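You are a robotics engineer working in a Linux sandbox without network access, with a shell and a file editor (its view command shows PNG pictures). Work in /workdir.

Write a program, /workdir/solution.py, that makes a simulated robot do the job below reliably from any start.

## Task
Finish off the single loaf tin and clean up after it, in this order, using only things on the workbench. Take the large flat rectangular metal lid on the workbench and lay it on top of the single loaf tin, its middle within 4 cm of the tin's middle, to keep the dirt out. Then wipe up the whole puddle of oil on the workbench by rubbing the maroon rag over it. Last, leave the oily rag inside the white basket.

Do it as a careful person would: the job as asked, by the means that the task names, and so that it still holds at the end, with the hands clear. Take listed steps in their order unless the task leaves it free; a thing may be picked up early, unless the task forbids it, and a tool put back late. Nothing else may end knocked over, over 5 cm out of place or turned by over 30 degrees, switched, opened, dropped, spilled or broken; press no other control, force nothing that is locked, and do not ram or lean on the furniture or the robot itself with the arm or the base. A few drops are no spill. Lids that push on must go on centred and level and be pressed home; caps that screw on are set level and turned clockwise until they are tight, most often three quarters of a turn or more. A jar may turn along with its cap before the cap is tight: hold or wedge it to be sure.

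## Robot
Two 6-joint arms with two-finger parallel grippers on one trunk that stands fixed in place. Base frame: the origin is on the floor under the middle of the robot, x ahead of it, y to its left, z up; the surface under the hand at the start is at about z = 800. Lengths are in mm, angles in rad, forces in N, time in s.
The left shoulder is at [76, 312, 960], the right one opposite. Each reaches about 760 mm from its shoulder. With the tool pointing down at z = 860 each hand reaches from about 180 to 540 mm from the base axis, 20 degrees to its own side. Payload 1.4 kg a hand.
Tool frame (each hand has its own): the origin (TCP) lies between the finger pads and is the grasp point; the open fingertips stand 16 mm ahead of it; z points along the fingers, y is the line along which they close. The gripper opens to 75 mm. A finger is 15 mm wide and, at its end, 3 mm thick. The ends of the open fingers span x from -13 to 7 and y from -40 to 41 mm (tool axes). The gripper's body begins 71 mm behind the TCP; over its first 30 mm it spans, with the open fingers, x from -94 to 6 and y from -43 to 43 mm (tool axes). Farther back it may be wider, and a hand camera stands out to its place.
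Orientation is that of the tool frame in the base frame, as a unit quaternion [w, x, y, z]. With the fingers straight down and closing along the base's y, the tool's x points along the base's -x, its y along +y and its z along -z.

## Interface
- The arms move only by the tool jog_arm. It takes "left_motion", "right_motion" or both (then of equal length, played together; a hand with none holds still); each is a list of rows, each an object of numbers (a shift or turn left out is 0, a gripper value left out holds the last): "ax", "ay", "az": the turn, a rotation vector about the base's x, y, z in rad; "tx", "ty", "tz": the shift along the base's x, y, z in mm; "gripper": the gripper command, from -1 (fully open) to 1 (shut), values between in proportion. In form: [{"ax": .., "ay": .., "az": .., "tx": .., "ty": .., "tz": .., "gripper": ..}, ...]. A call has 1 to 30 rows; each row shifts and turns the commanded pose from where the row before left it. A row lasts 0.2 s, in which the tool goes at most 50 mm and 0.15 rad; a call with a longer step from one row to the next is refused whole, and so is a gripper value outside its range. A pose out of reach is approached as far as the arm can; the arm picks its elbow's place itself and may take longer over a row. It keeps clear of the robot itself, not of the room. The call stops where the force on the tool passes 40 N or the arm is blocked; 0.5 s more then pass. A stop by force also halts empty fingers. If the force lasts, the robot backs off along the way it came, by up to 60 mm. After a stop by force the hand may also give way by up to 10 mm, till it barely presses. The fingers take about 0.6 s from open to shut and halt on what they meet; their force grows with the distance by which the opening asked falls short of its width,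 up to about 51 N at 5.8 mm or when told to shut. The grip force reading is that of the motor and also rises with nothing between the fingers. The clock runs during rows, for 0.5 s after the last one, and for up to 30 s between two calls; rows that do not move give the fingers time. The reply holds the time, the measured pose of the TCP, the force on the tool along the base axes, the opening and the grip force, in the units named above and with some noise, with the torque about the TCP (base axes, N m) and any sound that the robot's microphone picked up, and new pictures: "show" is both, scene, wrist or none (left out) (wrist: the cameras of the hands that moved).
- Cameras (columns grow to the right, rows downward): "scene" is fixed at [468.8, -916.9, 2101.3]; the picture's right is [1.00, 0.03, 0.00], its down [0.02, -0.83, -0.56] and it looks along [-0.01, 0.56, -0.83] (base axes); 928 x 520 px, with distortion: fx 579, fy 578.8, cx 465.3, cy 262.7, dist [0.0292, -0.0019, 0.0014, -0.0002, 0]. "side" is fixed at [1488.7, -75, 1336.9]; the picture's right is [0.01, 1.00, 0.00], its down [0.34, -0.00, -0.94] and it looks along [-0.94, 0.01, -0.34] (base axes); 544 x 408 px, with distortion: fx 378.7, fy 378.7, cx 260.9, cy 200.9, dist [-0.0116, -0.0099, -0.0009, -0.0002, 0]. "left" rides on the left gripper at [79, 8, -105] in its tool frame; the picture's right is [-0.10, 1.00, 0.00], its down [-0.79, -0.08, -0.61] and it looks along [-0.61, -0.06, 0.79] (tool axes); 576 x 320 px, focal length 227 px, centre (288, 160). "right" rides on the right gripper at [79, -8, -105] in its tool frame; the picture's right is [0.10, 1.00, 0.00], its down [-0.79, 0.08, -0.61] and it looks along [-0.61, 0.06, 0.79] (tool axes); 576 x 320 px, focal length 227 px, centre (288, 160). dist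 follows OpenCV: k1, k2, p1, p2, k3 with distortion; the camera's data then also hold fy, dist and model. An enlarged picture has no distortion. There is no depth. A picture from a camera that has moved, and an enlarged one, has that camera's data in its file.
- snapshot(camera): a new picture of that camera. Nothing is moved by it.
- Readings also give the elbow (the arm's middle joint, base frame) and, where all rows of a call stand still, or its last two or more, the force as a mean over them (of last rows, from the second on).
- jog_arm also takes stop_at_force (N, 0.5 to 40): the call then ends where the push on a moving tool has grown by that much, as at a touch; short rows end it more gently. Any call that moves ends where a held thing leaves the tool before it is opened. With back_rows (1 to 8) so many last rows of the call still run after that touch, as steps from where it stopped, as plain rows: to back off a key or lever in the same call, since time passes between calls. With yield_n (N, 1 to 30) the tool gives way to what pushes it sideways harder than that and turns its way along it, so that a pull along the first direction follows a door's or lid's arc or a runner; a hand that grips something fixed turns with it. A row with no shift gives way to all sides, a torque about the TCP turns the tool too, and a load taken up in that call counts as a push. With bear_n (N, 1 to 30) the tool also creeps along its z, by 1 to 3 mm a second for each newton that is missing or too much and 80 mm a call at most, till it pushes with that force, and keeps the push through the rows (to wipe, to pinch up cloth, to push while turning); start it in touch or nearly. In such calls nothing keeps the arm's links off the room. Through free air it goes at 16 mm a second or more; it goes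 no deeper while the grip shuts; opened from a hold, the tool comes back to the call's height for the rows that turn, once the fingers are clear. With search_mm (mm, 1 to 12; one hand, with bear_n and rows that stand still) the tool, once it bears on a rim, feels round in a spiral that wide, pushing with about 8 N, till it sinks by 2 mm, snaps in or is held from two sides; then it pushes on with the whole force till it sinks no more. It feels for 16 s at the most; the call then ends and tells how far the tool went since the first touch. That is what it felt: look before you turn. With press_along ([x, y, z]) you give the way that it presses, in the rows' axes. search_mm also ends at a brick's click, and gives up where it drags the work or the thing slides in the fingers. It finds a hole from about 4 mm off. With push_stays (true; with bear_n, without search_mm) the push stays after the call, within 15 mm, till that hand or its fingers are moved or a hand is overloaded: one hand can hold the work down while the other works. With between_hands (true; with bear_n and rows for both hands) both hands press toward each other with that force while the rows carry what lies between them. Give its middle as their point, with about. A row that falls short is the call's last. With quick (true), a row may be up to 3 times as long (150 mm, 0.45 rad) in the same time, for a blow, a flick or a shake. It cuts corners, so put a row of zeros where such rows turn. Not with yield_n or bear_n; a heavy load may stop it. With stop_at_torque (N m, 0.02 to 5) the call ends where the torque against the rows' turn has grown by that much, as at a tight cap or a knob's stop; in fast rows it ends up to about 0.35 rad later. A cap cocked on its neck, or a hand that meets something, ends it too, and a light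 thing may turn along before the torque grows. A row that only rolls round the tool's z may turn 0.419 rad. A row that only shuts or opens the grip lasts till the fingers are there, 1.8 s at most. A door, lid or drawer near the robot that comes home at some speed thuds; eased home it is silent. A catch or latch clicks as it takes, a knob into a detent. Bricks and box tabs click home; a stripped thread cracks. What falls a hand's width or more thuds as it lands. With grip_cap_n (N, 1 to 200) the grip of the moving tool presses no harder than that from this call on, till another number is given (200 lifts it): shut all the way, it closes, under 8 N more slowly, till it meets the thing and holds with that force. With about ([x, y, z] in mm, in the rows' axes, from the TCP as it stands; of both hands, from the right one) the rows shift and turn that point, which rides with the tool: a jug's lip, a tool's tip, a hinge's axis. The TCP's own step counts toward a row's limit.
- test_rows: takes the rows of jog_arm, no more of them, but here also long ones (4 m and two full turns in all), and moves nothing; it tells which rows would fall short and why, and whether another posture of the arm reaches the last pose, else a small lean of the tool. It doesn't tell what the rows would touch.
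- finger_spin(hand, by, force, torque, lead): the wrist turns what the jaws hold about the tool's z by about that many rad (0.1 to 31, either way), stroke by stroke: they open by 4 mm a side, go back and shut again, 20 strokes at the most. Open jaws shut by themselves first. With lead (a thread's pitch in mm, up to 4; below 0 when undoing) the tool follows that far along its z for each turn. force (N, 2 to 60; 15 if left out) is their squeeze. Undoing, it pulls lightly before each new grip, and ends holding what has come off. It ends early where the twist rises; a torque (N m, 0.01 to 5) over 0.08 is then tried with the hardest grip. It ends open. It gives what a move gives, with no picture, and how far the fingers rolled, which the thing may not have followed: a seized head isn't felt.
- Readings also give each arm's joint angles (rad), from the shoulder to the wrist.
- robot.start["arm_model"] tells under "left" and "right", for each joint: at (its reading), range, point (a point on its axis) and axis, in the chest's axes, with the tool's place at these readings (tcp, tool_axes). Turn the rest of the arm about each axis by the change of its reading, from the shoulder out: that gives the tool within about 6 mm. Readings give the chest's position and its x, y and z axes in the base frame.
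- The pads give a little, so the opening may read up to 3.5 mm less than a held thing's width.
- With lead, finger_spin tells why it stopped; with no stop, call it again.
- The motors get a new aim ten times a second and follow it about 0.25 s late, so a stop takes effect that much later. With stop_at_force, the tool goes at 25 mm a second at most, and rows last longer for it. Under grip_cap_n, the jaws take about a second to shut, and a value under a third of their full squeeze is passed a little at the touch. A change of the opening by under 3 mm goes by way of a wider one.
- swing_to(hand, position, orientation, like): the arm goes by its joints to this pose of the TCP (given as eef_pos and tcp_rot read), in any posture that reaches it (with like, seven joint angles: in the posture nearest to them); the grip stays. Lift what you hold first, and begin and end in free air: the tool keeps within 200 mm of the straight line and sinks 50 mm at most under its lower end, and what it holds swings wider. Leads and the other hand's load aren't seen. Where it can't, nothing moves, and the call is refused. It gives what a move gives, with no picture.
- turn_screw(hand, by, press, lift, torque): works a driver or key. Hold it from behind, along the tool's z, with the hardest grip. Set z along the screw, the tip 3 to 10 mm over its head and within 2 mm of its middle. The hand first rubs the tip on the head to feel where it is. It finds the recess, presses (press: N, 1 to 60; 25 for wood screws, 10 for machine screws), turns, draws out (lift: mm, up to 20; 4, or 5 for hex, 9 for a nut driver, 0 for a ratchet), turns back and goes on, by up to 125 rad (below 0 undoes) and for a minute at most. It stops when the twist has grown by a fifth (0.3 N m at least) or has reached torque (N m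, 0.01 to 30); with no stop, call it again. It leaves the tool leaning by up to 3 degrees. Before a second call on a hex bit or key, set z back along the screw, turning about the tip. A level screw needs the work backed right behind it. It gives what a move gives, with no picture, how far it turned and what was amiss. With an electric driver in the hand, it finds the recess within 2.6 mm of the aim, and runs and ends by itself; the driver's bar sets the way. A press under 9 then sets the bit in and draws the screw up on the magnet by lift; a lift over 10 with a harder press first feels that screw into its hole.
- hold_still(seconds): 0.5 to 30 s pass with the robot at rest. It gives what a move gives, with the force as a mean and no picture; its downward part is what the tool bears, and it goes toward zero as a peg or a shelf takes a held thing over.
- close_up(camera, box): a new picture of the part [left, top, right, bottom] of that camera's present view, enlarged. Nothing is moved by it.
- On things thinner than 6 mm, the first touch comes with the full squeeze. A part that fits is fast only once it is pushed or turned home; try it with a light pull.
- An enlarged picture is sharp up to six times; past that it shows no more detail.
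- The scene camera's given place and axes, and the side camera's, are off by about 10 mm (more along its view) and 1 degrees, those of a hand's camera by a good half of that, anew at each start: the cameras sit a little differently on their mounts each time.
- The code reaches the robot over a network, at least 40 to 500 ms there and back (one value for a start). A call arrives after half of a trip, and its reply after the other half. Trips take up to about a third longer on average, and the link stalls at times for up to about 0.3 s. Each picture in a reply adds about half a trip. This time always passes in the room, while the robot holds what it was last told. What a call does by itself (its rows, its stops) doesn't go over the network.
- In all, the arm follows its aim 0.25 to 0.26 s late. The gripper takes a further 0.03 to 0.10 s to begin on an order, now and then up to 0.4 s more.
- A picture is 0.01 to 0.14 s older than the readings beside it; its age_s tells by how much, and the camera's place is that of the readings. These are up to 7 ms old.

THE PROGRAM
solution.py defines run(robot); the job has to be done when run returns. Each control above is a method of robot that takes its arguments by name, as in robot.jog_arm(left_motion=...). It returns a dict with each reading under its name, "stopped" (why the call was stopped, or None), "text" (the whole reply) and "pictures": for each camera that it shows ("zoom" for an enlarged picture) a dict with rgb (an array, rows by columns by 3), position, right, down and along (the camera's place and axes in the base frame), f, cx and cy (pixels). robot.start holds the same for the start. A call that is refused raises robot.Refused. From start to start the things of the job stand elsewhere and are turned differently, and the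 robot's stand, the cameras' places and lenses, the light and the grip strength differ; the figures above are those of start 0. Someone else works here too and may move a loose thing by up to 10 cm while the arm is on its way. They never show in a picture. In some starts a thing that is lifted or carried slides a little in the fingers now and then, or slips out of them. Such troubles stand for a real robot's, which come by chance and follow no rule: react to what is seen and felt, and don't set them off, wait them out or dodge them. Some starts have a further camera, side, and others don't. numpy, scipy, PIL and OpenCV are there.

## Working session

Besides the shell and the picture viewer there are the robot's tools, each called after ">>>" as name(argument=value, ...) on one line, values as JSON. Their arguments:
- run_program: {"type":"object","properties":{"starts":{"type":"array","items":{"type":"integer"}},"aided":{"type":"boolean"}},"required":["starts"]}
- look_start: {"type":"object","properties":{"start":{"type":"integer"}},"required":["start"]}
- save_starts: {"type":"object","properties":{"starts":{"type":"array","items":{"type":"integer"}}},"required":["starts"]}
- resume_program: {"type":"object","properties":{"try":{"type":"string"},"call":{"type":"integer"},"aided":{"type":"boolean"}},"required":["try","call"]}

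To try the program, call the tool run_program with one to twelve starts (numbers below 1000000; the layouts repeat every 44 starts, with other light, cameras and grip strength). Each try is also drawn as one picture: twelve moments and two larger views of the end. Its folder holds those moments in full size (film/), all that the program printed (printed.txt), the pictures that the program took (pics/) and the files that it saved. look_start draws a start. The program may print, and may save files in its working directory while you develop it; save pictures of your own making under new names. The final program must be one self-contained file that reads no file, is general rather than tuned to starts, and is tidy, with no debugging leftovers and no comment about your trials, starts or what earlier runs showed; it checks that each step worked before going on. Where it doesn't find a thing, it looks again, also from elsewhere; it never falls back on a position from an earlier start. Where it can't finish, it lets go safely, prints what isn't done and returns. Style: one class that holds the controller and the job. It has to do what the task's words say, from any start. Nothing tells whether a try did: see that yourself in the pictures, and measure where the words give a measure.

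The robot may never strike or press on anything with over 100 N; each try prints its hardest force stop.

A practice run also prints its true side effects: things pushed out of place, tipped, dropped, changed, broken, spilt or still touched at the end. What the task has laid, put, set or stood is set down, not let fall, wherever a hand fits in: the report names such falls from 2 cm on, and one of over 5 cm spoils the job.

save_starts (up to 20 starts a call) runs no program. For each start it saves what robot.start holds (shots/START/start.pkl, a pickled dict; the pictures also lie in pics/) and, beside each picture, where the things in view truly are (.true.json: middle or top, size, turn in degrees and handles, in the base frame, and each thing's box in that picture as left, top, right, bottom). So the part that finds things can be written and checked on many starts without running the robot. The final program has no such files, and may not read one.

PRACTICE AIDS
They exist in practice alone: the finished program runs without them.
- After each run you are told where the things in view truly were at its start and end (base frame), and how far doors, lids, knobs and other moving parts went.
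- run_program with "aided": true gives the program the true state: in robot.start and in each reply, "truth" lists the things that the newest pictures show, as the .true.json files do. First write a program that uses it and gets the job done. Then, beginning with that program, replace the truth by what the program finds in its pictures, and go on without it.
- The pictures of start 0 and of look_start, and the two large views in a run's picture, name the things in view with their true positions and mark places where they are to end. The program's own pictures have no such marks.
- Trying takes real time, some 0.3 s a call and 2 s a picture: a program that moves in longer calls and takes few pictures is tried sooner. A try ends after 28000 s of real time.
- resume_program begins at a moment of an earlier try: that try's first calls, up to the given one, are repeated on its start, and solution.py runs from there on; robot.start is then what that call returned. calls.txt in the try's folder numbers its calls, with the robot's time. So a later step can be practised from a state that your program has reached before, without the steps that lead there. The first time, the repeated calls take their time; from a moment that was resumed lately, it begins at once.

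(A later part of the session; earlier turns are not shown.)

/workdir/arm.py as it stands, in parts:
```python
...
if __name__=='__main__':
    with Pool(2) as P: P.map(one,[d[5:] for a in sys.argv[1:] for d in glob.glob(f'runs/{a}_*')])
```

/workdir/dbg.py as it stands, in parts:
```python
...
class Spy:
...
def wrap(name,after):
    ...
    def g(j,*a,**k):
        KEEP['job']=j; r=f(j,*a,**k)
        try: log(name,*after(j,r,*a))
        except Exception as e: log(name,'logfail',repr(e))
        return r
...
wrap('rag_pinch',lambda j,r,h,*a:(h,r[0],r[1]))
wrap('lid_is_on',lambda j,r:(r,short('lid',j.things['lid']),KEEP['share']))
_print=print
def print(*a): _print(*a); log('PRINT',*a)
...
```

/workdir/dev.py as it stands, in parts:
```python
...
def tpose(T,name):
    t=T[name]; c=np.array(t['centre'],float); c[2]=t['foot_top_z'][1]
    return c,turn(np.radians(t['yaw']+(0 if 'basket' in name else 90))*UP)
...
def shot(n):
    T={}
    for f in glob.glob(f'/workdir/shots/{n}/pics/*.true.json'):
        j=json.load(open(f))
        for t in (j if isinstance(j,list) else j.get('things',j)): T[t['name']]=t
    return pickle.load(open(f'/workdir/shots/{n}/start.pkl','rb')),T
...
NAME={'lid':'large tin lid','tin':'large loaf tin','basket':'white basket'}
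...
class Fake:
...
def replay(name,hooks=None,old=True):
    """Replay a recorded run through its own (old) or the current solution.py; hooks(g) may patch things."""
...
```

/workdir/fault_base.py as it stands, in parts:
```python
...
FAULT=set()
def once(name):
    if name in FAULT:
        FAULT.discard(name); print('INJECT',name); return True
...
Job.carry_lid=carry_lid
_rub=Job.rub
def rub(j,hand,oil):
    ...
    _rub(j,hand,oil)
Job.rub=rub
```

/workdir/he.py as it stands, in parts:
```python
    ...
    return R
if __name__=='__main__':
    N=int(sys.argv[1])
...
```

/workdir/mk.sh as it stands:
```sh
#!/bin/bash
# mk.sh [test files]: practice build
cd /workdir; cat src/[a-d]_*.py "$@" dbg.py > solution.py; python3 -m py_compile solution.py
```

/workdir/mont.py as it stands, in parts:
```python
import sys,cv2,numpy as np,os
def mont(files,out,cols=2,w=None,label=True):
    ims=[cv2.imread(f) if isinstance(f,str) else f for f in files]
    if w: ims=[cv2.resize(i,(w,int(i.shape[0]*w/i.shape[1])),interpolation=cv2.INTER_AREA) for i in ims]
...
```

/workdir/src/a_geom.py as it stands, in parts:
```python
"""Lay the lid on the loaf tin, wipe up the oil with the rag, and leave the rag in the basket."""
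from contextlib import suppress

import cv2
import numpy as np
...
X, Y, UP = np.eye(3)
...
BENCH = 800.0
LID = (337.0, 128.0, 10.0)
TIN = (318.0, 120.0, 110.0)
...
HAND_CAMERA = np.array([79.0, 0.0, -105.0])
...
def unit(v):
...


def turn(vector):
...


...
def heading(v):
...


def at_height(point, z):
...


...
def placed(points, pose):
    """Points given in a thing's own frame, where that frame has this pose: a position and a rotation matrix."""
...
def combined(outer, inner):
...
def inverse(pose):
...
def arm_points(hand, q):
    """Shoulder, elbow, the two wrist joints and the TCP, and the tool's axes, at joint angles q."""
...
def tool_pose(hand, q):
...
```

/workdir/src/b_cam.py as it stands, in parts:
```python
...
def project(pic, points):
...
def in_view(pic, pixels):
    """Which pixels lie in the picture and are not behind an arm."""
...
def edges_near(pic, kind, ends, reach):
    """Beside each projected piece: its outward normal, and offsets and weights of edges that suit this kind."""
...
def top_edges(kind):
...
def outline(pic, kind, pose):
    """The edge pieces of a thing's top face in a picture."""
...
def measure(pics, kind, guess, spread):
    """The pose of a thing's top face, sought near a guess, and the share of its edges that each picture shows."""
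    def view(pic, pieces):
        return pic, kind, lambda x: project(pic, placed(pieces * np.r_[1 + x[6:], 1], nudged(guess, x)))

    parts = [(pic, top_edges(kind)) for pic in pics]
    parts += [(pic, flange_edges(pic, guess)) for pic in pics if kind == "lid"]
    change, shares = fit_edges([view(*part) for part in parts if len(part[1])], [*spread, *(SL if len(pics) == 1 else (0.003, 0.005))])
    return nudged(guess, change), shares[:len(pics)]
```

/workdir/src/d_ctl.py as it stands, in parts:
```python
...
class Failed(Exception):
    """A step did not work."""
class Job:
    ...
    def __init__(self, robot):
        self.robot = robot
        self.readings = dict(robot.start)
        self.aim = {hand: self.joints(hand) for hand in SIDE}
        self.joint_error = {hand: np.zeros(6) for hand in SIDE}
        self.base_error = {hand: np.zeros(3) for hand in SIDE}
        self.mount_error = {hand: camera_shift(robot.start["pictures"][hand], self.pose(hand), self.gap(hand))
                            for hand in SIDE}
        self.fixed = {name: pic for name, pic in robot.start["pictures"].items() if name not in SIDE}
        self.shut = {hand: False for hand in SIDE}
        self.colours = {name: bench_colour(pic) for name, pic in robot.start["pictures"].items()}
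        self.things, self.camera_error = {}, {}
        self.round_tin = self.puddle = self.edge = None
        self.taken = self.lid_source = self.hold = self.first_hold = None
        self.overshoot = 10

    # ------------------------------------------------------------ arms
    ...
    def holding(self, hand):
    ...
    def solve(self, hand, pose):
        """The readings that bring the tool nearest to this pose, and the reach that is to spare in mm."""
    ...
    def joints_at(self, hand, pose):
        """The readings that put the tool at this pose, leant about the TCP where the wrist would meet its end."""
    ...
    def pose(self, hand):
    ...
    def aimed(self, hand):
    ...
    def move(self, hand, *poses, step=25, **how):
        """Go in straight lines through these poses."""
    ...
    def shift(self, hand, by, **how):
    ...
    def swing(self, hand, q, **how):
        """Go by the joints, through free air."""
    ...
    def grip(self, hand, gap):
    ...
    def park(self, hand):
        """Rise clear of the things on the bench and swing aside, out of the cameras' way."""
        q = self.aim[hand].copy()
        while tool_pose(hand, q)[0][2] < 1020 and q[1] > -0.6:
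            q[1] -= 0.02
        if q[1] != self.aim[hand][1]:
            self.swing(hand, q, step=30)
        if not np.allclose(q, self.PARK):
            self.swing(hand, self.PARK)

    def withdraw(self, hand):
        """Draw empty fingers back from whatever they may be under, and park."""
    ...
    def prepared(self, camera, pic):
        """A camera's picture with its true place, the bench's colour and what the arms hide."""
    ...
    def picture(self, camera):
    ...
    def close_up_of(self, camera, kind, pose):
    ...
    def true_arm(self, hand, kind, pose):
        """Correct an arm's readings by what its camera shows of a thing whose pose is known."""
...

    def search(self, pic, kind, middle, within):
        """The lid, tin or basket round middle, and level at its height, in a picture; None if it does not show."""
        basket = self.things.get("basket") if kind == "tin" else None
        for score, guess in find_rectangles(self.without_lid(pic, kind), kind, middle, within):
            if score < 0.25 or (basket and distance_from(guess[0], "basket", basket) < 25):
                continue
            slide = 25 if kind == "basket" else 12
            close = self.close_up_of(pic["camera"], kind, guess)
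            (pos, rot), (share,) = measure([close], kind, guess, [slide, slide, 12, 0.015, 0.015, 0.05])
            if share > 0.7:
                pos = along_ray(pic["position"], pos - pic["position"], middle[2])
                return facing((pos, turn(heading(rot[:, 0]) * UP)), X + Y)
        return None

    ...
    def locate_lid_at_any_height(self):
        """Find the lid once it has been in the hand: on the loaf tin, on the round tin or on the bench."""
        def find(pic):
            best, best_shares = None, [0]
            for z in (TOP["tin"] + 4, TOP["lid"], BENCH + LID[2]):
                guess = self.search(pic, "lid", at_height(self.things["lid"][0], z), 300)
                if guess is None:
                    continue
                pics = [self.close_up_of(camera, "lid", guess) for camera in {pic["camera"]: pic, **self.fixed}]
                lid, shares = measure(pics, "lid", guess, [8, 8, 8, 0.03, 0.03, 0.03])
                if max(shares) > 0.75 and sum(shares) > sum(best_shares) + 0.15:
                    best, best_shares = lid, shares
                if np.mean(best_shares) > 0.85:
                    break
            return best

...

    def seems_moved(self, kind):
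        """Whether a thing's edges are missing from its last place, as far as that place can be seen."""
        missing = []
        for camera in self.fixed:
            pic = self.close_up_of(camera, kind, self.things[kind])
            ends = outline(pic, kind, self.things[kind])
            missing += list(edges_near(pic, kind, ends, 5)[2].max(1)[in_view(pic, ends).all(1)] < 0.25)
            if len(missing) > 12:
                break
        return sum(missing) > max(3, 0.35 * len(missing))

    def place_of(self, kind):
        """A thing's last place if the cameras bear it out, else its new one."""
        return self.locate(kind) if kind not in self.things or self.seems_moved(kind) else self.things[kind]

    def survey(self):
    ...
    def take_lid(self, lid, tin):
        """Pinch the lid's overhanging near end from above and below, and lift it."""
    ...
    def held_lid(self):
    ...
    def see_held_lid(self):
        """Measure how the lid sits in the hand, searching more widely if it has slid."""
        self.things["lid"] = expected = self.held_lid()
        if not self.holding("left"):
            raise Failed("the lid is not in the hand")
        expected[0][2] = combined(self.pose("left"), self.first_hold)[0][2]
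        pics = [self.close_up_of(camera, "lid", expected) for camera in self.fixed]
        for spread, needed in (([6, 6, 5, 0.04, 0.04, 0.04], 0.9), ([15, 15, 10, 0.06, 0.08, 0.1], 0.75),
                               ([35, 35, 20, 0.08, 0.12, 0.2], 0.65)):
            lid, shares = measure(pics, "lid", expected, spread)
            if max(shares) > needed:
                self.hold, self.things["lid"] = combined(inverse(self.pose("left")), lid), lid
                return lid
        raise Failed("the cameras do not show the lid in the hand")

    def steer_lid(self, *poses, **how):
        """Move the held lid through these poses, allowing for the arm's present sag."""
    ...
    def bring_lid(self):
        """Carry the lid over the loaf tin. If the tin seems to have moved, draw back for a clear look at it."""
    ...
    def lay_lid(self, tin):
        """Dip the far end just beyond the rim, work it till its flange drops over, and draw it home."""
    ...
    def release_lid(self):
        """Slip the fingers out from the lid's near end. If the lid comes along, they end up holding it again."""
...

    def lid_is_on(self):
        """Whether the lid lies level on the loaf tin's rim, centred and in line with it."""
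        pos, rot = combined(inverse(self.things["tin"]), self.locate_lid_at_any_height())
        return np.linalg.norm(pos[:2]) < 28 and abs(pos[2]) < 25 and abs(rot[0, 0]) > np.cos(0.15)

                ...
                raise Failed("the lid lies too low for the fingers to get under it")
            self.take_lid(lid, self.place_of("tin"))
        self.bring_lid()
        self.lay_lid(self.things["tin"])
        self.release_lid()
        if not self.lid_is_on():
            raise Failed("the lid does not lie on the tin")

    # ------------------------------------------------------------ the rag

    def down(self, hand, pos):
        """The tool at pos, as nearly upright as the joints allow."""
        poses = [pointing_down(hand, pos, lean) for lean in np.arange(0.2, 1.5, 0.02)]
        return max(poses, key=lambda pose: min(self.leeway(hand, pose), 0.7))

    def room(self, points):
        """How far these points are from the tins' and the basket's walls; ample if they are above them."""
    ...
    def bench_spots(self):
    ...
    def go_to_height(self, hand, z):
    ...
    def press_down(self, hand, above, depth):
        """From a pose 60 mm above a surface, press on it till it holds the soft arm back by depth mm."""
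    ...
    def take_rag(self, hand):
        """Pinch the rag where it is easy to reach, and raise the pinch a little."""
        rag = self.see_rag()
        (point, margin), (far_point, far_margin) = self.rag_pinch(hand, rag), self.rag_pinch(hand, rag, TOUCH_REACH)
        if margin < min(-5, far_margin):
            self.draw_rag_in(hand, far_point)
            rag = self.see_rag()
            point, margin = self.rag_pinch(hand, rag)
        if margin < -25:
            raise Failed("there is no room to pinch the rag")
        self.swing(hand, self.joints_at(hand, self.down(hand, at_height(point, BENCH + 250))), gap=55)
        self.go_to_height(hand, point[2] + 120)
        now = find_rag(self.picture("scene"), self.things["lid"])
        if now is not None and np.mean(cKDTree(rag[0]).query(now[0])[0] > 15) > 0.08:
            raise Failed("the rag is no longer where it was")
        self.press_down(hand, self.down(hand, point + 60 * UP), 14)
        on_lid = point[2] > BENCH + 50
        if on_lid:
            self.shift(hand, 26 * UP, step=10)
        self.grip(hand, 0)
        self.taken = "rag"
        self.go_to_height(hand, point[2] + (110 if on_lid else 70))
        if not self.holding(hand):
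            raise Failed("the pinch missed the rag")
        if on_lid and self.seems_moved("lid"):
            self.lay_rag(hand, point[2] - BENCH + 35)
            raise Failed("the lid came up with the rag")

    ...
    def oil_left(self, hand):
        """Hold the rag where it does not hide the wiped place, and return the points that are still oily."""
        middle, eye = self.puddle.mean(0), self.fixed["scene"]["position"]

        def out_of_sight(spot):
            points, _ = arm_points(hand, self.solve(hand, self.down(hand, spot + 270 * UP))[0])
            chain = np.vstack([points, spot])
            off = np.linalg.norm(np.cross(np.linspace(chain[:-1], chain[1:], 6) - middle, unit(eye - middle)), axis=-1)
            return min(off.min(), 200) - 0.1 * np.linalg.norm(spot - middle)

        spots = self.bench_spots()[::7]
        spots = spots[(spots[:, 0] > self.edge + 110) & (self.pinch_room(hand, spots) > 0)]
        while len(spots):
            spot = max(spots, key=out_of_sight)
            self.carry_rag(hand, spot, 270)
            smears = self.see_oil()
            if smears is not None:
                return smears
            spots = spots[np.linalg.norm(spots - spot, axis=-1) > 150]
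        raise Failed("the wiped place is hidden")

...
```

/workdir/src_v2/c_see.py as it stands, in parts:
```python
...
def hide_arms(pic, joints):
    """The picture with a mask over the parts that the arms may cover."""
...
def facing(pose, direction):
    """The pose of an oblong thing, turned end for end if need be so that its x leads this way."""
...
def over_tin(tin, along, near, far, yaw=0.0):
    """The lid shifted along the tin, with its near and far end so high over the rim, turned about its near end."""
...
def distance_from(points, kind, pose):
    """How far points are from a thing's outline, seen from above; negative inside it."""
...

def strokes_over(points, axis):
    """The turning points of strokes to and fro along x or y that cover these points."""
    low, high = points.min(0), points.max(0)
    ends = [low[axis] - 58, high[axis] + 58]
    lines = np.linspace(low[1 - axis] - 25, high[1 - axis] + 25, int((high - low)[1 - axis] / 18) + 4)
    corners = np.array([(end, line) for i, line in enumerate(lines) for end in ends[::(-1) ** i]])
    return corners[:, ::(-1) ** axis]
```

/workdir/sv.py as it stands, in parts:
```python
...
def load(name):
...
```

```bash
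cd /workdir && sed -i 's/\[\*spread, \*(SL if len(pics) == 1 else (0.003, 0.005))\])/[*spread, 0.003, 0.005])/' src/b_cam.py && cat > ed.py <<'E'
class Ed:
    def __init__(s,p): s.p='/workdir/'+p; s.s=open(s.p).read()
    def rep(s,a,b):
        assert s.s.count(a)==1,(s.s.count(a),a)
        s.s=s.s.replace(a,b); open(s.p,'w').write(s.s)
    def between(s,a,b,new):
        i=s.s.index(a); k=s.s.index(b,i)
        s.s=s.s[:i]+new+s.s[k:]; open(s.p,'w').write(s.s)
E
python3 - <<'E'
from ed import Ed
c=Ed('src/c_see.py')
c.rep('''def strokes_over(''','''def clear_of_sight(chain, eye, point):
    """How far a chain of links passes from the line of sight to a point."""
    return np.linalg.norm(np.cross(np.linspace(chain[:-1], chain[1:], 6) - point, unit(eye - point)), axis=-1).min()


def strokes_over(''')
d=Ed('src/d_ctl.py')
d.between('''            points, _ = arm_points(hand, self.solve(hand, self.down(hand, spot + 270''','''
        spots = self.bench_spots()[::7]''','''            chain, _ = arm_points(hand, self.solve(hand, self.down(hand, spot + 270 * UP))[0])
            return min(clear_of_sight(np.vstack([chain, spot]), eye, middle), 200) - 0.1 * np.linalg.norm(spot - middle)
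''')
d.rep('''        self.overshoot = 10
''','''        self.watching = False
        self.overshoot = 10
''')
d.rep('''        q = self.aim[hand].copy()
        while''','''        self.watching &= hand != "right"
        q = self.aim[hand].copy()
        while''')
d.rep('''    def search(self, pic''','''    def watch_tin(self):
        """Bring the right hand's camera beside the loaf tin, as a second viewpoint for laying the lid."""
        self.grip("right", 4)
        pic, tool, tin = self.picture("right"), self.pose("right"), self.place_of("tin")
        edges = placed(1.3 * top_edges("lid"), over_tin(tin, 10, 20, 20))
        ends, eye = placed(np.array([-X, X]) * TIN[0] / 3, tin), self.fixed["scene"]["position"]

        def merit(q):
            chain, rot = arm_points("right", q)
            seen = in_view(pic, project(pic, placed(edges, combined(tool, inverse((chain[-1], rot)))))).mean()
            fingers, camera = placed(np.array([chain[-1], chain[-1] + rot @ HAND_CAMERA]), inverse(tin))
            room = min(fingers[2] - 130, -fingers[1] - 190, -camera[1] - 220, 0)
            clear = min(150, *(clear_of_sight(chain, eye, end) for end in ends))
            return 800 * seen + 10 * room + 3 * clear - np.linalg.norm(camera)

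        choices = product(np.arange(-0.2, 1.3, 0.1), np.arange(-0.4, 1.2, 0.2), np.arange(0.6, 2.1, 0.2), [1.4],
                          np.arange(0.7, 1.7, 0.3), [-0.6, 0, 0.6])
        self.swing("right", max(np.array(list(choices)), key=merit), rest=1)
        try:
            self.true_arm("right", "tin", tin)
            self.watching = True
        except Failed:
            self.park("right")

    def lid_views(self, lid, cameras):
        """Pictures of the lid from these cameras, and from the right hand's if it watches that place."""
        watched = self.watching and np.linalg.norm(lid[0] - self.things["tin"][0]) < 150
        return [self.close_up_of(camera, "lid", lid) for camera in dict.fromkeys([*cameras] + ["right"] * int(watched))]

    def search(self, pic''')
d.rep('''pics = [self.close_up_of(camera, "lid", guess) for camera in {pic["camera"]: pic, **self.fixed}]''','''pics = self.lid_views(guess, [pic["camera"], *self.fixed])''')
d.rep('''pics = [self.close_up_of(camera, "lid", expected) for camera in self.fixed]''','''pics = self.lid_views(expected, self.fixed)''')
d.between('''    def lid_is_on(self):''','''    # ------------------------------------------------------------ the rag''','''    def nudge_lid(self, lid, tin):
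        """Press two fingertips on a lid that lies askew on the loaf tin, and slide it into place."""
        lid = facing((lid[0], turn(heading(lid[1][:, 0]) * UP)), tin[1][:, 0])
        x, y, z = placed((50 - LID[0] / 2) * X, combined(inverse(tin), lid))
        spot = placed(np.array([max(x, 45 - TIN[0] / 2), y / 2, z]), tin)
        self.park("right")
        self.swing("right", self.joints_at("right", self.down("right", spot + 140 * UP)), gap=55)
        self.press_down("right", self.down("right", spot + 60 * UP), 10)
        handle = combined(inverse(lid), self.aimed("right"))
        self.move("right", combined(over_tin(tin, 5, z, z), handle), step=5)
        self.go_to_height("right", spot[2] + 140)
        self.park("right")

    def lid_is_on(self):
        """Whether the lid lies level on the loaf tin's rim, centred and in line with it."""
        pos, rot = combined(inverse(self.things["tin"]), self.locate_lid_at_any_height())
        return np.linalg.norm(pos[:2]) < 30 and abs(pos[2]) < 25 and abs(rot[0, 0]) > np.cos(0.15)

    def cover_tin(self):
        if not self.holding("left"):
            self.withdraw("left")
            if self.lid_source and self.lid_is_on():
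                return
            lid = self.place_of("lid")
            if self.lid_source and distance_from(lid[0], "tin", self.things["tin"]) < 0:
                self.nudge_lid(lid, self.things["tin"])
            elif placed(-LID[0] / 2 * X, lid)[2] < BENCH + 70:
                raise Failed("the lid lies too low for the fingers to get under it")
            else:
                if len(self.fixed) == 1 and not self.watching:
                    self.watch_tin()
                self.take_lid(lid, self.place_of("tin"))
        if self.holding("left"):
            self.bring_lid()
            self.lay_lid(self.things["tin"])
            self.release_lid()
        if not self.lid_is_on():
            raise Failed("the lid does not lie on the tin")

''')
d.rep('''        self.press_down(hand, self.down(hand, point + 60 * UP), 14)
        on_lid = point[2] > BENCH + 50
        if on_lid:
            self.shift(hand, 26 * UP, step=10)
''','''        on_lid = point[2] > BENCH + 50
        self.press_down(hand, self.down(hand, point + 60 * UP), 8 if on_lid else 14)
''')
Ed('src/a_geom.py').rep('from contextlib import suppress\n','from contextlib import suppress\nfrom itertools import product\n')
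E
cat > t8.py <<'E'
from dev import *
import time
for n in [0,1,2,3,7,8,12,14,28,31,32]:
    s,T=shot(n); j=Job(Fake(s)); tin=facing(tpose(T,NAME['tin']),X); j.things={'tin':tin}
    j.readings['right_finger_gap']=4
    j.grip=lambda *a:None; j.place_of=lambda k:tin; j.picture=lambda c:j.prepared(c,s['pictures'][c]); j.true_arm=lambda *a:None
    Q=[]; j.swing=lambda h,q,**k:Q.append(q); t=time.time(); j.watch_tin(); q=Q[0]
    ch,rot=arm_points('right',q); cam=ch[-1]+rot@HAND_CAMERA; eye=s['pictures']['scene']['position']
    pic=j.picture('right'); e=placed(top_edges('lid'),over_tin(tin,10,20,20))
    sc=hide_arms(s['pictures']['scene'],{'right':q})
    low=min(tool_pose('right',x)[0][2] for x in np.linspace(Job.PARK,q,20))
    print(n,q,'tcp',ch[-1]-tin[0],'cam',cam-tin[0],'seen %.2f scene %.2f base %.0f low %.0f t %.1f'%(in_view(pic,project(pic,placed(e,combined(j.pose('right'),inverse((ch[-1],rot)))))).mean(),in_view(sc,project(sc,e)).mean(),np.degrees(np.arccos(unit(cam-tin[0])@unit(eye-tin[0]))),low,time.time()-t))
E
python3 t8.py
```

```text
0 [-0.1 -0.2  1.4  1.4  1.6  0. ] tcp [-278.6 -229.8  224.8] cam [-399.5 -214.6  274. ] seen 1.00 scene 1.00 base 44 low 1043 t 2.3
1 [-0.2  0.6  0.6  1.4  1.  -0.6] tcp [-149.8 -225.2  198.9] cam [-255.8 -299.9  220.4] seen 1.00 scene 1.00 base 68 low 1043 t 2.3
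2 [-0.2 -0.4  1.4  1.4  1.6 -0.6] tcp [-271.5 -254.   274.8] cam [-397.2 -270.9  309.1] seen 1.00 scene 1.00 base 30 low 1043 t 2.3
3 [ 0.1  0.4  0.6  1.4  1.6 -0.6] tcp [-148.7 -201.5  274.8] cam [-263.8 -254.8  309.1] seen 1.00 scene 1.00 base 62 low 1043 t 2.3
7 [ 0.1 -0.4  1.2  1.4  1.6 -0.6] tcp [-341.8 -187.3  336.5] cam [-461.3 -241.   346.3] seen 1.00 scene 1.00 base 22 low 1043 t 2.3
8 [-0.2  0.4  0.8  1.4  1.  -0.6] tcp [-291.2 -195.   224.2] cam [-397.1 -269.7  245.6] seen 1.00 scene 1.00 base 82 low 1043 t 2.3
12 [-0.2 -0.2  1.2  1.4  1.6 -0.6] tcp [-235.2 -214.   290.3] cam [-360.9 -230.9  324.7] seen 1.00 scene 1.00 base 64 low 1043 t 2.3
14 [-0.2  0.6  0.8  1.4  0.7 -0.6] tcp [-202.5 -207.1  167.8] cam [-295.4 -299.5  177.5] seen 1.00 scene 1.00 base 109 low 1043 t 2.3
28 [-0.2 -0.4  1.4  1.4  1.6 -0.6] tcp [-186.5 -204.   274.8] cam [-312.2 -220.9  309.1] seen 1.00 scene 1.00 base 88 low 1043 t 2.5
31 [-0.2  0.6  0.6  1.4  1.6 -0.6] tcp [  23.7 -102.1  188.5] cam [ -93.  -120.8  246. ] seen 0.59 scene 0.72 base 17 low 1043 t 2.7
32 [ 0.1 -0.2  1.2  1.4  1.6 -0.6] tcp [-153.2 -232.   290.3] cam [-268.3 -285.3  324.7] seen 1.00 scene 1.00 base 101 low 1043 t 2.9
```

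```bash
cd /workdir && python3 - <<'E'
from ed import Ed
d=Ed('src/d_ctl.py')
d.rep('product(np.arange(-0.2, 1.3, 0.1)','product(np.arange(-1.2, 0.3, 0.1)')
E
python3 t8.py; cat > mv.py <<'E'
# collect seems_moved data: python3 mv.py 019 020
import sys,io,contextlib
from dev import *
from multiprocessing import Pool
def one(name):
    out=[]
    def hooks(g):
        J=g['Job']; see=J.seems_moved; cu=J.close_up_of; cur=[]
        def cu2(j,*a): p=cu(j,*a); cur.append(p); return p
        def see2(j,kind):
            cur.clear(); r=see(j,kind); t=g['tpose'](kind)
            if t and np.linalg.norm((t[0]-j.things[kind][0])[:2])<5: out.append(dict(pics=list(cur),kind=kind,pose=j.things[kind],old=r,by=sys._getframe(1).f_code.co_name))
            return r
        J.close_up_of=cu2; J.seems_moved=see2
    with contextlib.redirect_stdout(io.StringIO()): replay(name,hooks)
    if out: pickle.dump(out,open(f'v/mv_{name}.pkl','wb'))
if __name__=='__main__':
    with Pool(2) as P: P.map(one,[d[5:] for a in sys.argv[1:] for d in glob.glob(f'runs/{a}_*')])
E
time python3 mv.py 019 020 021; ls v/mv_* | wc -l
```

```text
0 [-0.4  0.   1.6  1.4  1.3  0. ] tcp [-283.9 -257.7  128.7] cam [-380.  -247.6  217.7] seen 1.00 scene 1.00 base 46 low 1035 t 2.9
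1 [-0.2  0.6  0.6  1.4  1.  -0.6] tcp [-149.8 -225.2  198.9] cam [-255.8 -299.9  220.4] seen 1.00 scene 1.00 base 68 low 1043 t 2.9
2 [-0.8  0.   1.6  1.4  1.  -0.6] tcp [-254.6 -320.4  136.5] cam [-373.5 -333.3  190.9] seen 1.00 scene 1.00 base 37 low 1038 t 2.8
3 [ 0.1  0.4  0.6  1.4  1.6 -0.6] tcp [-148.7 -201.5  274.8] cam [-263.8 -254.8  309.1] seen 1.00 scene 1.00 base 62 low 1043 t 2.9
7 [-1.  -0.4  1.8  1.4  1.  -0.6] tcp [-406.2 -302.9  167.4] cam [-530.4 -284.   206.1] seen 1.00 scene 1.00 base 31 low 1043 t 3.0
8 [-0.3  0.6  0.8  1.4  0.7 -0.6] tcp [-265.4 -201.8  167.8] cam [-367.1 -284.5  177.5] seen 1.00 scene 1.00 base 89 low 1043 t 3.4
12 [-0.8 -0.2  1.6  1.4  1.  -0.6] tcp [-282.9 -254.6  183. ] cam [-408.3 -260.8  221.7] seen 1.00 scene 1.00 base 72 low 1043 t 3.4
14 [-0.2  0.6  0.8  1.4  0.7 -0.6] tcp [-202.5 -207.1  167.8] cam [-295.4 -299.5  177.5] seen 1.00 scene 1.00 base 109 low 1043 t 3.4
28 [-0.8 -0.4  1.8  1.4  1.3 -0.6] tcp [-251.6 -255.5  154.7] cam [-366.2 -239.5  216.9] seen 1.00 scene 1.00 base 99 low 1043 t 3.9
31 [-1.   0.2  1.4  1.4  1.3 -0.6] tcp [-240.5 -235.7  117.9] cam [-341.9 -209.2  197. ] seen 0.91 scene 1.00 base 49 low 1028 t 3.5
32 [ 0.1 -0.2  1.2  1.4  1.6 -0.6] tcp [-153.2 -232.   290.3] cam [-268.3 -285.3  324.7] seen 1.00 scene 1.00 base 101 low 1043 t 3.5
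25
real	2m54.411s
user	4m54.657s
sys	0m2.661s
```

```bash
cd /workdir && cat > t9.py <<'E'
from dev import *
from collections import defaultdict
rng=np.random.default_rng(0)
def feats(pics,kind,pose):
    M=[];G=[]
    e=top_edges(kind); across=abs(unit(e[:,1]-e[:,0])[:,1])>0.5
    for pic in pics:
        ends=outline(pic,kind,pose); v=in_view(pic,ends).all(1)
        M+=list(edges_near(pic,kind,ends,5)[2].max(1)[v]); G+=list(across[v])
    return np.array(M),np.array(G,bool)
def old(pics,k,p): M,G=feats(pics,k,p); return (M<.25).sum()>max(3,.35*len(M))
def grp(pics,k,p): M,G=feats(pics,k,p); return any((M[G==g]<.25).sum()>max(2,.45*(G==g).sum()) for g in (0,1))
def fit(pics,k,p):
    (pos,rot),sh=measure(pics,k,p,[35,35,1,0.002,0.002,0.15]); return np.linalg.norm(pos-p[0])>12 or old(pics,k,p)
R=defaultdict(list)
for f in sorted(glob.glob('v/mv_*.pkl')):
    c=defaultdict(int)
    for o in pickle.load(open(f,'rb')):
        key=(o['kind'],o['by']); c[key]+=1
        if c[key]>(3 if o['kind']=='lid' else 2) or o['by']=='place_of': continue
        key+=(c[key],)
        for m in (0,1,1,1):
            a=rng.uniform(0,7); d=m*rng.uniform(25,100); p=(o['pose'][0]+d*np.array([np.cos(a),np.sin(a),0]),o['pose'][1])
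            R[key,m].append([t(o['pics'],o['kind'],p) for t in (old,grp,fit)])
for k in sorted(R): print(k,len(R[k]),100*np.mean(R[k],0))
E
time python3 t9.py
```

```text
(('tin', 'bring_lid', 1), 0) 23 [0. 0. 0.]
(('tin', 'bring_lid', 1), 1) 69 [ 97.1 100.  100. ]
(('tin', 'bring_lid', 2), 0) 22 [0.  0.  9.1]
(('tin', 'bring_lid', 2), 1) 66 [ 86.4  87.9 100. ]
real	0m20.460s
user	0m13.723s
sys	0m1.571s
```

```bash
cd /workdir && sed -i "s/ or o\['by'\]=='place_of'/ or o['by']!='place_of'/; s/(3 if o\['kind'\]=='lid' else 2)/4/" t9.py && python3 t9.py
```

```text
(('basket', 'place_of', 1), 0) 23 [0. 0. 0.]
(('basket', 'place_of', 1), 1) 69 [ 89.9 100.  100. ]
(('basket', 'place_of', 2), 0) 22 [0. 0. 0.]
(('basket', 'place_of', 2), 1) 66 [ 93.9  97.  100. ]
(('basket', 'place_of', 3), 0) 22 [0. 0. 0.]
(('basket', 'place_of', 3), 1) 66 [ 90.9  95.5 100. ]
(('basket', 'place_of', 4), 0) 20 [0. 0. 0.]
(('basket', 'place_of', 4), 1) 60 [ 86.7  93.3 100. ]
(('lid', 'place_of', 1), 0) 25 [0. 0. 0.]
(('lid', 'place_of', 1), 1) 75 [100. 100. 100.]
(('lid', 'place_of', 2), 0) 25 [0. 0. 0.]
(('lid', 'place_of', 2), 1) 75 [ 97.3 100.   98.7]
(('lid', 'place_of', 3), 0) 25 [0. 0. 0.]
(('lid', 'place_of', 3), 1) 75 [ 97.3 100.  100. ]
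(('lid', 'place_of', 4), 0) 25 [0. 0. 0.]
(('lid', 'place_of', 4), 1) 75 [ 97.3 100.  100. ]
(('tin', 'place_of', 1), 0) 25 [0. 0. 0.]
(('tin', 'place_of', 1), 1) 75 [ 94.7 100.  100. ]
(('tin', 'place_of', 2), 0) 3 [0. 0. 0.]
(('tin', 'place_of', 2), 1) 9 [100. 100. 100.]
```

```bash
cd /workdir && python3 - <<'E'
from ed import Ed
d=Ed('src/d_ctl.py')
d.between('''    def seems_moved(''','''    def place_of(''','''    def seems_moved(self, kind):
        """Whether a thing's sides or its ends are missing from its last place, as far as that place can be seen."""
        is_end = abs(np.diff(top_edges(kind)[..., 1]).ravel()) > 1
        ends, sides = [], []
        for camera in self.fixed:
            pic = self.close_up_of(camera, kind, self.things[kind])
            pieces = outline(pic, kind, self.things[kind])
            missing, seen = edges_near(pic, kind, pieces, 5)[2].max(1) < 0.25, in_view(pic, pieces).all(1)
            ends += list(missing[seen & is_end])
            sides += list(missing[seen & ~is_end])
            if len(ends) > 2 and len(sides) > 9:
                break
        return any(sum(part) > max(2, 0.45 * len(part)) for part in (ends, sides))

''')
g=Ed('dbg.py')
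g.rep("wrap('lid_is_on'","wrap('watch_tin',lambda j,r:(j.watching,j.aim['right'],KEEP['share']))\nwrap('lid_is_on'")
f=Ed('fault_base.py')
f.rep('''_rub=Job.rub''','''_release=Job.release_lid
def release_lid(j):
    for name,a in (('back',(-40,0,0)),('left',(0,35,0)),('twist',(-10,-45,0.3)),('both',(-35,-28,0))):
        if once(name):
            tin=combined(j.things['tin'],(np.array([0.,a[1],0]),np.eye(3)))
            j.steer_lid(over_tin(j.things['tin'],0,35,35),over_tin(tin,a[0],35,35,a[2]),over_tin(tin,a[0],22,8,a[2]),step=8)
            j.things['lid']=lid=j.held_lid(); j.grip('left',50); j.shift('left',-65*at_height(lid[1][:,0],0),step=8); j.shift('left',60*UP); j.park('left'); return
    _release(j)
Job.release_lid=release_lid
_rub=Job.rub''')
f.rep('''Job.rub=rub''','''Job.rub=rub
_wipe=Job.wipe_oil
def wipe_oil(j):
    if 'stop' in FAULT: raise KeyError('stop')
    _wipe(j)
Job.wipe_oil=wipe_oil''')
E
cat > plan.py <<'E'
PLAN={6:'noside drop3',31:'noside stop',28:'noside stop',8:'noside back stop',7:'noside stop',2:'noside left stop',1:'twist drop3',20:'both drop3',14:'noside stop'}
E
./mk.sh fault_base.py plan.py; python3 -c "print([n+44*k for n,k in zip([31,28,8,7,2,14],range(25,99))])"
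```

```text
[1131, 1172, 1196, 1239, 1278, 1334]
```

>>> run_program(starts=[578,969,1032,1131,1172,1196,1239,1278,1334], aided=true)

```text
start 578: the program ran to its end; ended at 251 s after 155 calls; force stops 0; side effects: none; picture: runs/023_start578/film.png
truly, at the start (base frame, mm): large tin lid middle [550.0, 366.0, 885.0], turned 0.0 degrees; large loaf tin middle [620.0, -120.0, 855.0], turned -90.0 degrees; maroon rag middle [613.0, 100.0, 808.0], its own corners [[489.0, 197.0, 800.0], [506.0, -28.0, 803.0], [718.0, 52.0, 800.0], [724.0, 214.0, 802.0]], 77% lying open; white basket middle [517.0, -411.0, 850.0], turned 9.0 degrees; 21 cm round tin middle [550.0, 370.0, 840.0], turned -90.0 degrees; striped drying cloth middle [350.0, 951.0, 801.0], its own corners [[230.0, 1083.0, 801.0], [216.0, 835.0, 803.0], [470.0, 821.0, 801.0], [481.0, 1070.0, 803.0]], 97% lying open; kitchen scale tare button middle [804.0, -425.0, 819.0], slid to -0.0 (shut 0.0, open 2.0)
truly, at the end (base frame, mm): large tin lid middle [631.0, -118.0, 907.0], turned -91.0 degrees; large loaf tin middle [621.0, -118.0, 855.0], turned -91.0 degrees; maroon rag middle [505.0, -421.0, 824.0], its own corners [[511.0, -419.0, 818.0], [498.0, -394.0, 804.0], [497.0, -453.0, 804.0], [529.0, -376.0, 814.0]], 19% lying open; white basket middle [517.0, -411.0, 850.0], turned 9.0 degrees
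truly, parts that move: kitchen scale tare button slides from 0 (shut) to 2 (open) mm: -0 at the start, -0 to -0 on the way, -0 at the end; spray bottle trigger turns from 0 (shut) to 20 (open) degrees: -0 at the start, -0 to -0 on the way, -0 at the end
INJECT noside
INJECT drop3
stow_rag: the rag is not in the hand
Done: the lid is on the loaf tin, the oil is wiped up, and the rag is in the basket.

start 969: the program ran to its end; ended at 176 s after 147 calls; force stops 0; side effects: none; picture: runs/023_start969/film.png
truly, at the start (base frame, mm): large tin lid middle [700.0, 366.0, 885.0], turned 0.0 degrees; large loaf tin middle [676.0, -99.0, 855.0], turned -90.0 degrees; maroon rag middle [763.0, 100.0, 808.0], its own corners [[639.0, 197.0, 800.0], [656.0, -28.0, 803.0], [868.0, 52.0, 800.0], [874.0, 214.0, 802.0]], 77% lying open; white basket middle [573.0, -393.0, 850.0], turned 2.0 degrees; 21 cm round tin middle [700.0, 370.0, 840.0], turned -90.0 degrees
truly, at the end (base frame, mm): large tin lid middle [679.0, -79.0, 915.0], turned -76.0 degrees; large loaf tin middle [676.0, -94.0, 855.0], turned -88.0 degrees; maroon rag middle [763.0, 100.0, 808.0], its own corners [[639.0, 197.0, 800.0], [656.0, -28.0, 803.0], [868.0, 52.0, 800.0], [874.0, 214.0, 802.0]], 77% lying open; white basket middle [573.0, -393.0, 850.0], turned 2.0 degrees
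truly, parts that move: spray bottle trigger turns from 0 (shut) to 20 (open) degrees: -0 at the start, -0 to -0 on the way, -0 at the end
INJECT twist
cover_tin: the lid does not lie on the tin
cover_tin: the lid does not lie on the tin
cover_tin: the lid does not lie on the tin
cover_tin: the lid does not lie on the tin
cover_tin: the lid does not lie on the tin
cover_tin: the lid does not lie on the tin
Not done: laying the lid on the loaf tin; wiping up the oil; leaving the rag in the basket; seeing that everything still holds

start 1032: the program ran to its end; ended at 269 s after 178 calls; force stops 0; side effects: none; picture: runs/023_start1032/film.png
truly, at the start (base frame, mm): large tin lid middle [600.0, 366.0, 885.0], turned 0.0 degrees; large loaf tin middle [562.0, -120.0, 855.0], turned -90.0 degrees; maroon rag middle [663.0, 100.0, 808.0], its own corners [[539.0, 197.0, 800.0], [556.0, -28.0, 803.0], [768.0, 52.0, 800.0], [774.0, 214.0, 802.0]], 77% lying open; white basket middle [503.0, -386.0, 850.0], turned 176.0 degrees; 21 cm round tin middle [600.0, 370.0, 840.0], turned -90.0 degrees; striped drying cloth middle [400.0, 951.0, 801.0], its own corners [[280.0, 1083.0, 801.0], [266.0, 835.0, 803.0], [520.0, 821.0, 801.0], [531.0, 1070.0, 803.0]], 97% lying open
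truly, at the end (base frame, mm): large tin lid middle [545.0, -130.0, 907.0], turned -88.0 degrees; large loaf tin middle [537.0, -132.0, 855.0], turned -88.0 degrees; maroon rag middle [515.0, -375.0, 829.0], its own corners [[505.0, -304.0, 853.0], [453.0, -390.0, 804.0], [567.0, -421.0, 804.0], [515.0, -412.0, 804.0]], 15% lying open; white basket middle [503.0, -386.0, 850.0], turned 176.0 degrees
truly, parts that move: spray bottle trigger turns from 0 (shut) to 20 (open) degrees: -0 at the start, -0 to -0 on the way, -0 at the end; kitchen scale tare button slides from 0 (shut) to 2 (open) mm: -0 at the start, -0 to -0 on the way, -0 at the end
INJECT both
cover_tin: the lid does not lie on the tin
INJECT drop3
stow_rag: the rag is not in the hand
stow_rag: the basket is no longer where it was
Done: the lid is on the loaf tin, the oil is wiped up, and the rag is in the basket.

start 1131: the program ran to its end; ended at 90 s after 63 calls; force stops 0; side effects: none; picture: runs/023_start1131/film.png
truly, at the start (base frame, mm): large tin lid middle [650.0, 166.0, 885.0], turned 0.0 degrees; large loaf tin middle [489.0, -320.0, 855.0], turned -90.0 degrees; maroon rag middle [713.0, -100.0, 808.0], its own corners [[589.0, -3.0, 800.0], [606.0, -228.0, 803.0], [818.0, -148.0, 800.0], [824.0, 14.0, 802.0]], 77% lying open; white basket middle [409.0, -575.0, 850.0], turned -90.0 degrees; 21 cm round tin middle [650.0, 170.0, 840.0], turned -90.0 degrees
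truly, at the end (base frame, mm): large tin lid middle [483.0, -320.0, 907.0], turned -90.0 degrees; large loaf tin middle [489.0, -320.0, 855.0], turned -90.0 degrees; maroon rag middle [713.0, -100.0, 808.0], its own corners [[589.0, -3.0, 800.0], [606.0, -228.0, 803.0], [818.0, -148.0, 800.0], [824.0, 14.0, 802.0]], 77% lying open; white basket middle [409.0, -575.0, 850.0], turned -90.0 degrees; striped drying cloth middle [450.0, 751.0, 801.0], its own corners [[330.0, 883.0, 801.0], [316.0, 635.0, 803.0], [570.0, 621.0, 801.0], [581.0, 870.0, 803.0]], 97% lying open
truly, parts that move: spray bottle trigger turns from 0 (shut) to 20 (open) degrees: -0 at the start, -0 to -0 on the way, -0 at the end
INJECT noside

start 1172: the program ran to its end; ended at 67 s after 63 calls; force stops 0; side effects: none; picture: runs/023_start1172/film.png
truly, at the start (base frame, mm): large tin lid middle [600.0, 316.0, 885.0], turned 0.0 degrees; large loaf tin middle [462.0, -170.0, 855.0], turned -90.0 degrees; maroon rag middle [663.0, 50.0, 808.0], its own corners [[539.0, 147.0, 800.0], [556.0, -78.0, 803.0], [768.0, 2.0, 800.0], [774.0, 164.0, 802.0]], 77% lying open; white basket middle [474.0, -426.0, 850.0], turned 4.0 degrees; 21 cm round tin middle [600.0, 320.0, 840.0], turned -90.0 degrees
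truly, at the end (base frame, mm): large tin lid middle [455.0, -168.0, 907.0], turned -90.0 degrees; large loaf tin middle [461.0, -170.0, 855.0], turned -90.0 degrees; maroon rag middle [663.0, 50.0, 808.0], its own corners [[539.0, 147.0, 800.0], [556.0, -78.0, 803.0], [768.0, 2.0, 800.0], [774.0, 164.0, 802.0]], 77% lying open; white basket middle [474.0, -426.0, 850.0], turned 4.0 degrees
truly, parts that move: spray bottle trigger turns from 0 (shut) to 20 (open) degrees: -0 at the start, -0 to -0 on the way, -0 at the end
INJECT noside

start 1196: the program ran to its end; ended at 170 s after 140 calls; force stops 0; side effects: none; picture: runs/023_start1196/film.png
truly, at the start (base frame, mm): large tin lid middle [700.0, 366.0, 885.0], turned 0.0 degrees; large loaf tin middle [772.0, -120.0, 855.0], turned -90.0 degrees; maroon rag middle [763.0, 100.0, 808.0], its own corners [[639.0, 197.0, 800.0], [656.0, -28.0, 803.0], [868.0, 52.0, 800.0], [874.0, 214.0, 802.0]], 77% lying open; white basket middle [701.0, -406.0, 850.0], turned -87.0 degrees; 21 cm round tin middle [700.0, 370.0, 840.0], turned -90.0 degrees
truly, at the end (base frame, mm): large tin lid middle [743.0, -115.0, 907.0], turned -89.0 degrees; large loaf tin middle [742.0, -116.0, 855.0], turned -89.0 degrees; maroon rag middle [763.0, 100.0, 808.0], its own corners [[639.0, 197.0, 800.0], [656.0, -28.0, 803.0], [868.0, 52.0, 800.0], [874.0, 214.0, 802.0]], 77% lying open; white basket middle [701.0, -406.0, 850.0], turned -87.0 degrees
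truly, parts that move: spray bottle trigger turns from 0 (shut) to 20 (open) degrees: -0 at the start, -0 to -0 on the way, -0 at the end; kitchen scale tare button slides from 0 (shut) to 2 (open) mm: -0 at the start, -0 to -0 on the way, -0 at the end
INJECT noside
INJECT back
cover_tin: the lid does not lie on the tin
cover_tin: the lid does not lie on the tin
cover_tin: the lid does not lie on the tin
cover_tin: the lid does not lie on the tin
cover_tin: the lid does not lie on the tin
cover_tin: the lid does not lie on the tin
Not done: laying the lid on the loaf tin; wiping up the oil; leaving the rag in the basket; seeing that everything still holds

start 1239: the program ran to its end; ended at 69 s after 63 calls; force stops 0; side effects: rag was laid on the spill, not wiped over it; picture: runs/023_start1239/film.png
truly, at the start (base frame, mm): large tin lid middle [650.0, 366.0, 885.0], turned 0.0 degrees; large loaf tin middle [627.0, -120.0, 855.0], turned -90.0 degrees; maroon rag middle [713.0, 100.0, 808.0], its own corners [[589.0, 197.0, 800.0], [606.0, -28.0, 803.0], [818.0, 52.0, 800.0], [824.0, 214.0, 802.0]], 77% lying open; white basket middle [547.0, -375.0, 850.0], turned -90.0 degrees; 21 cm round tin middle [650.0, 370.0, 840.0], turned -90.0 degrees; striped drying cloth middle [450.0, 951.0, 801.0], its own corners [[330.0, 1083.0, 801.0], [316.0, 835.0, 803.0], [570.0, 821.0, 801.0], [581.0, 1070.0, 803.0]], 97% lying open
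truly, at the end (base frame, mm): large tin lid middle [620.0, -119.0, 907.0], turned -90.0 degrees; large loaf tin middle [626.0, -120.0, 855.0], turned -90.0 degrees; maroon rag middle [712.0, 101.0, 808.0], its own corners [[589.0, 201.0, 800.0], [606.0, -28.0, 802.0], [818.0, 52.0, 800.0], [825.0, 216.0, 802.0]], 78% lying open; white basket middle [547.0, -375.0, 850.0], turned -90.0 degrees
truly, parts that move: spray bottle trigger turns from 0 (shut) to 20 (open) degrees: -0 at the start, -0 to -0 on the way, -0 at the end
INJECT noside

start 1278: the program ran to its end; ended at 230 s after 143 calls; force stops 0; side effects: loaf tin was pushed out of place; rag was laid on the spill, not wiped over it; picture: runs/023_start1278/film.png
truly, at the start (base frame, mm): large tin lid middle [550.0, 366.0, 885.0], turned 0.0 degrees; large loaf tin middle [547.0, -120.0, 855.0], turned -90.0 degrees; maroon rag middle [613.0, 100.0, 808.0], its own corners [[489.0, 197.0, 800.0], [506.0, -28.0, 803.0], [718.0, 52.0, 800.0], [724.0, 214.0, 802.0]], 77% lying open; white basket middle [480.0, -397.0, 850.0], turned -5.0 degrees; 21 cm round tin middle [550.0, 370.0, 840.0], turned -90.0 degrees; striped drying cloth middle [350.0, 951.0, 801.0], its own corners [[230.0, 1083.0, 801.0], [216.0, 835.0, 803.0], [470.0, 821.0, 801.0], [481.0, 1070.0, 803.0]], 97% lying open; kitchen scale tare button middle [804.0, -425.0, 819.0], slid to -0.0 (shut 0.0, open 2.0)
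truly, at the end (base frame, mm): large tin lid middle [594.0, -52.0, 911.0], turned -122.0 degrees; large loaf tin middle [568.0, -41.0, 855.0], turned -121.0 degrees; maroon rag middle [617.0, 104.0, 808.0], its own corners [[488.0, 197.0, 800.0], [539.0, 33.0, 801.0], [720.0, 51.0, 800.0], [724.0, 219.0, 801.0]], 69% lying open; white basket middle [480.0, -397.0, 850.0], turned -5.0 degrees
truly, parts that move: kitchen scale tare button slides from 0 (shut) to 2 (open) mm: -0 at the start, -0 to -0 on the way, -0 at the end; spray bottle trigger turns from 0 (shut) to 20 (open) degrees: -0 at the start, -0 to -0 on the way, -0 at the end
INJECT noside
INJECT left
cover_tin: the lid does not lie on the tin
cover_tin: no camera shows the tin
cover_tin: no camera shows the tin
cover_tin: no camera shows the tin
cover_tin: no camera shows the tin
cover_tin: no camera shows the tin
Not done: laying the lid on the loaf tin; wiping up the oil; leaving the rag in the basket; seeing that everything still holds

start 1334: the program ran to its end; ended at 67 s after 63 calls; force stops 0; side effects: rag was laid on the spill, not wiped over it; picture: runs/023_start1334/film.png
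truly, at the start (base frame, mm): large tin lid middle [650.0, 416.0, 885.0], turned 0.0 degrees; large loaf tin middle [709.0, -70.0, 855.0], turned -90.0 degrees; maroon rag middle [713.0, 150.0, 808.0], its own corners [[589.0, 247.0, 800.0], [606.0, 22.0, 803.0], [818.0, 102.0, 800.0], [824.0, 264.0, 802.0]], 77% lying open; white basket middle [627.0, -348.0, 850.0], turned 92.0 degrees; 21 cm round tin middle [650.0, 420.0, 840.0], turned -90.0 degrees
truly, at the end (base frame, mm): large tin lid middle [702.0, -69.0, 907.0], turned -90.0 degrees; large loaf tin middle [709.0, -70.0, 855.0], turned -90.0 degrees; maroon rag middle [712.0, 151.0, 808.0], its own corners [[589.0, 251.0, 800.0], [606.0, 22.0, 802.0], [818.0, 102.0, 800.0], [825.0, 265.0, 801.0]], 77% lying open; white basket middle [627.0, -348.0, 850.0], turned 92.0 degrees
truly, parts that move: spray bottle trigger turns from 0 (shut) to 20 (open) degrees: -0 at the start, -0 to -0 on the way, -0 at the end
INJECT noside
```

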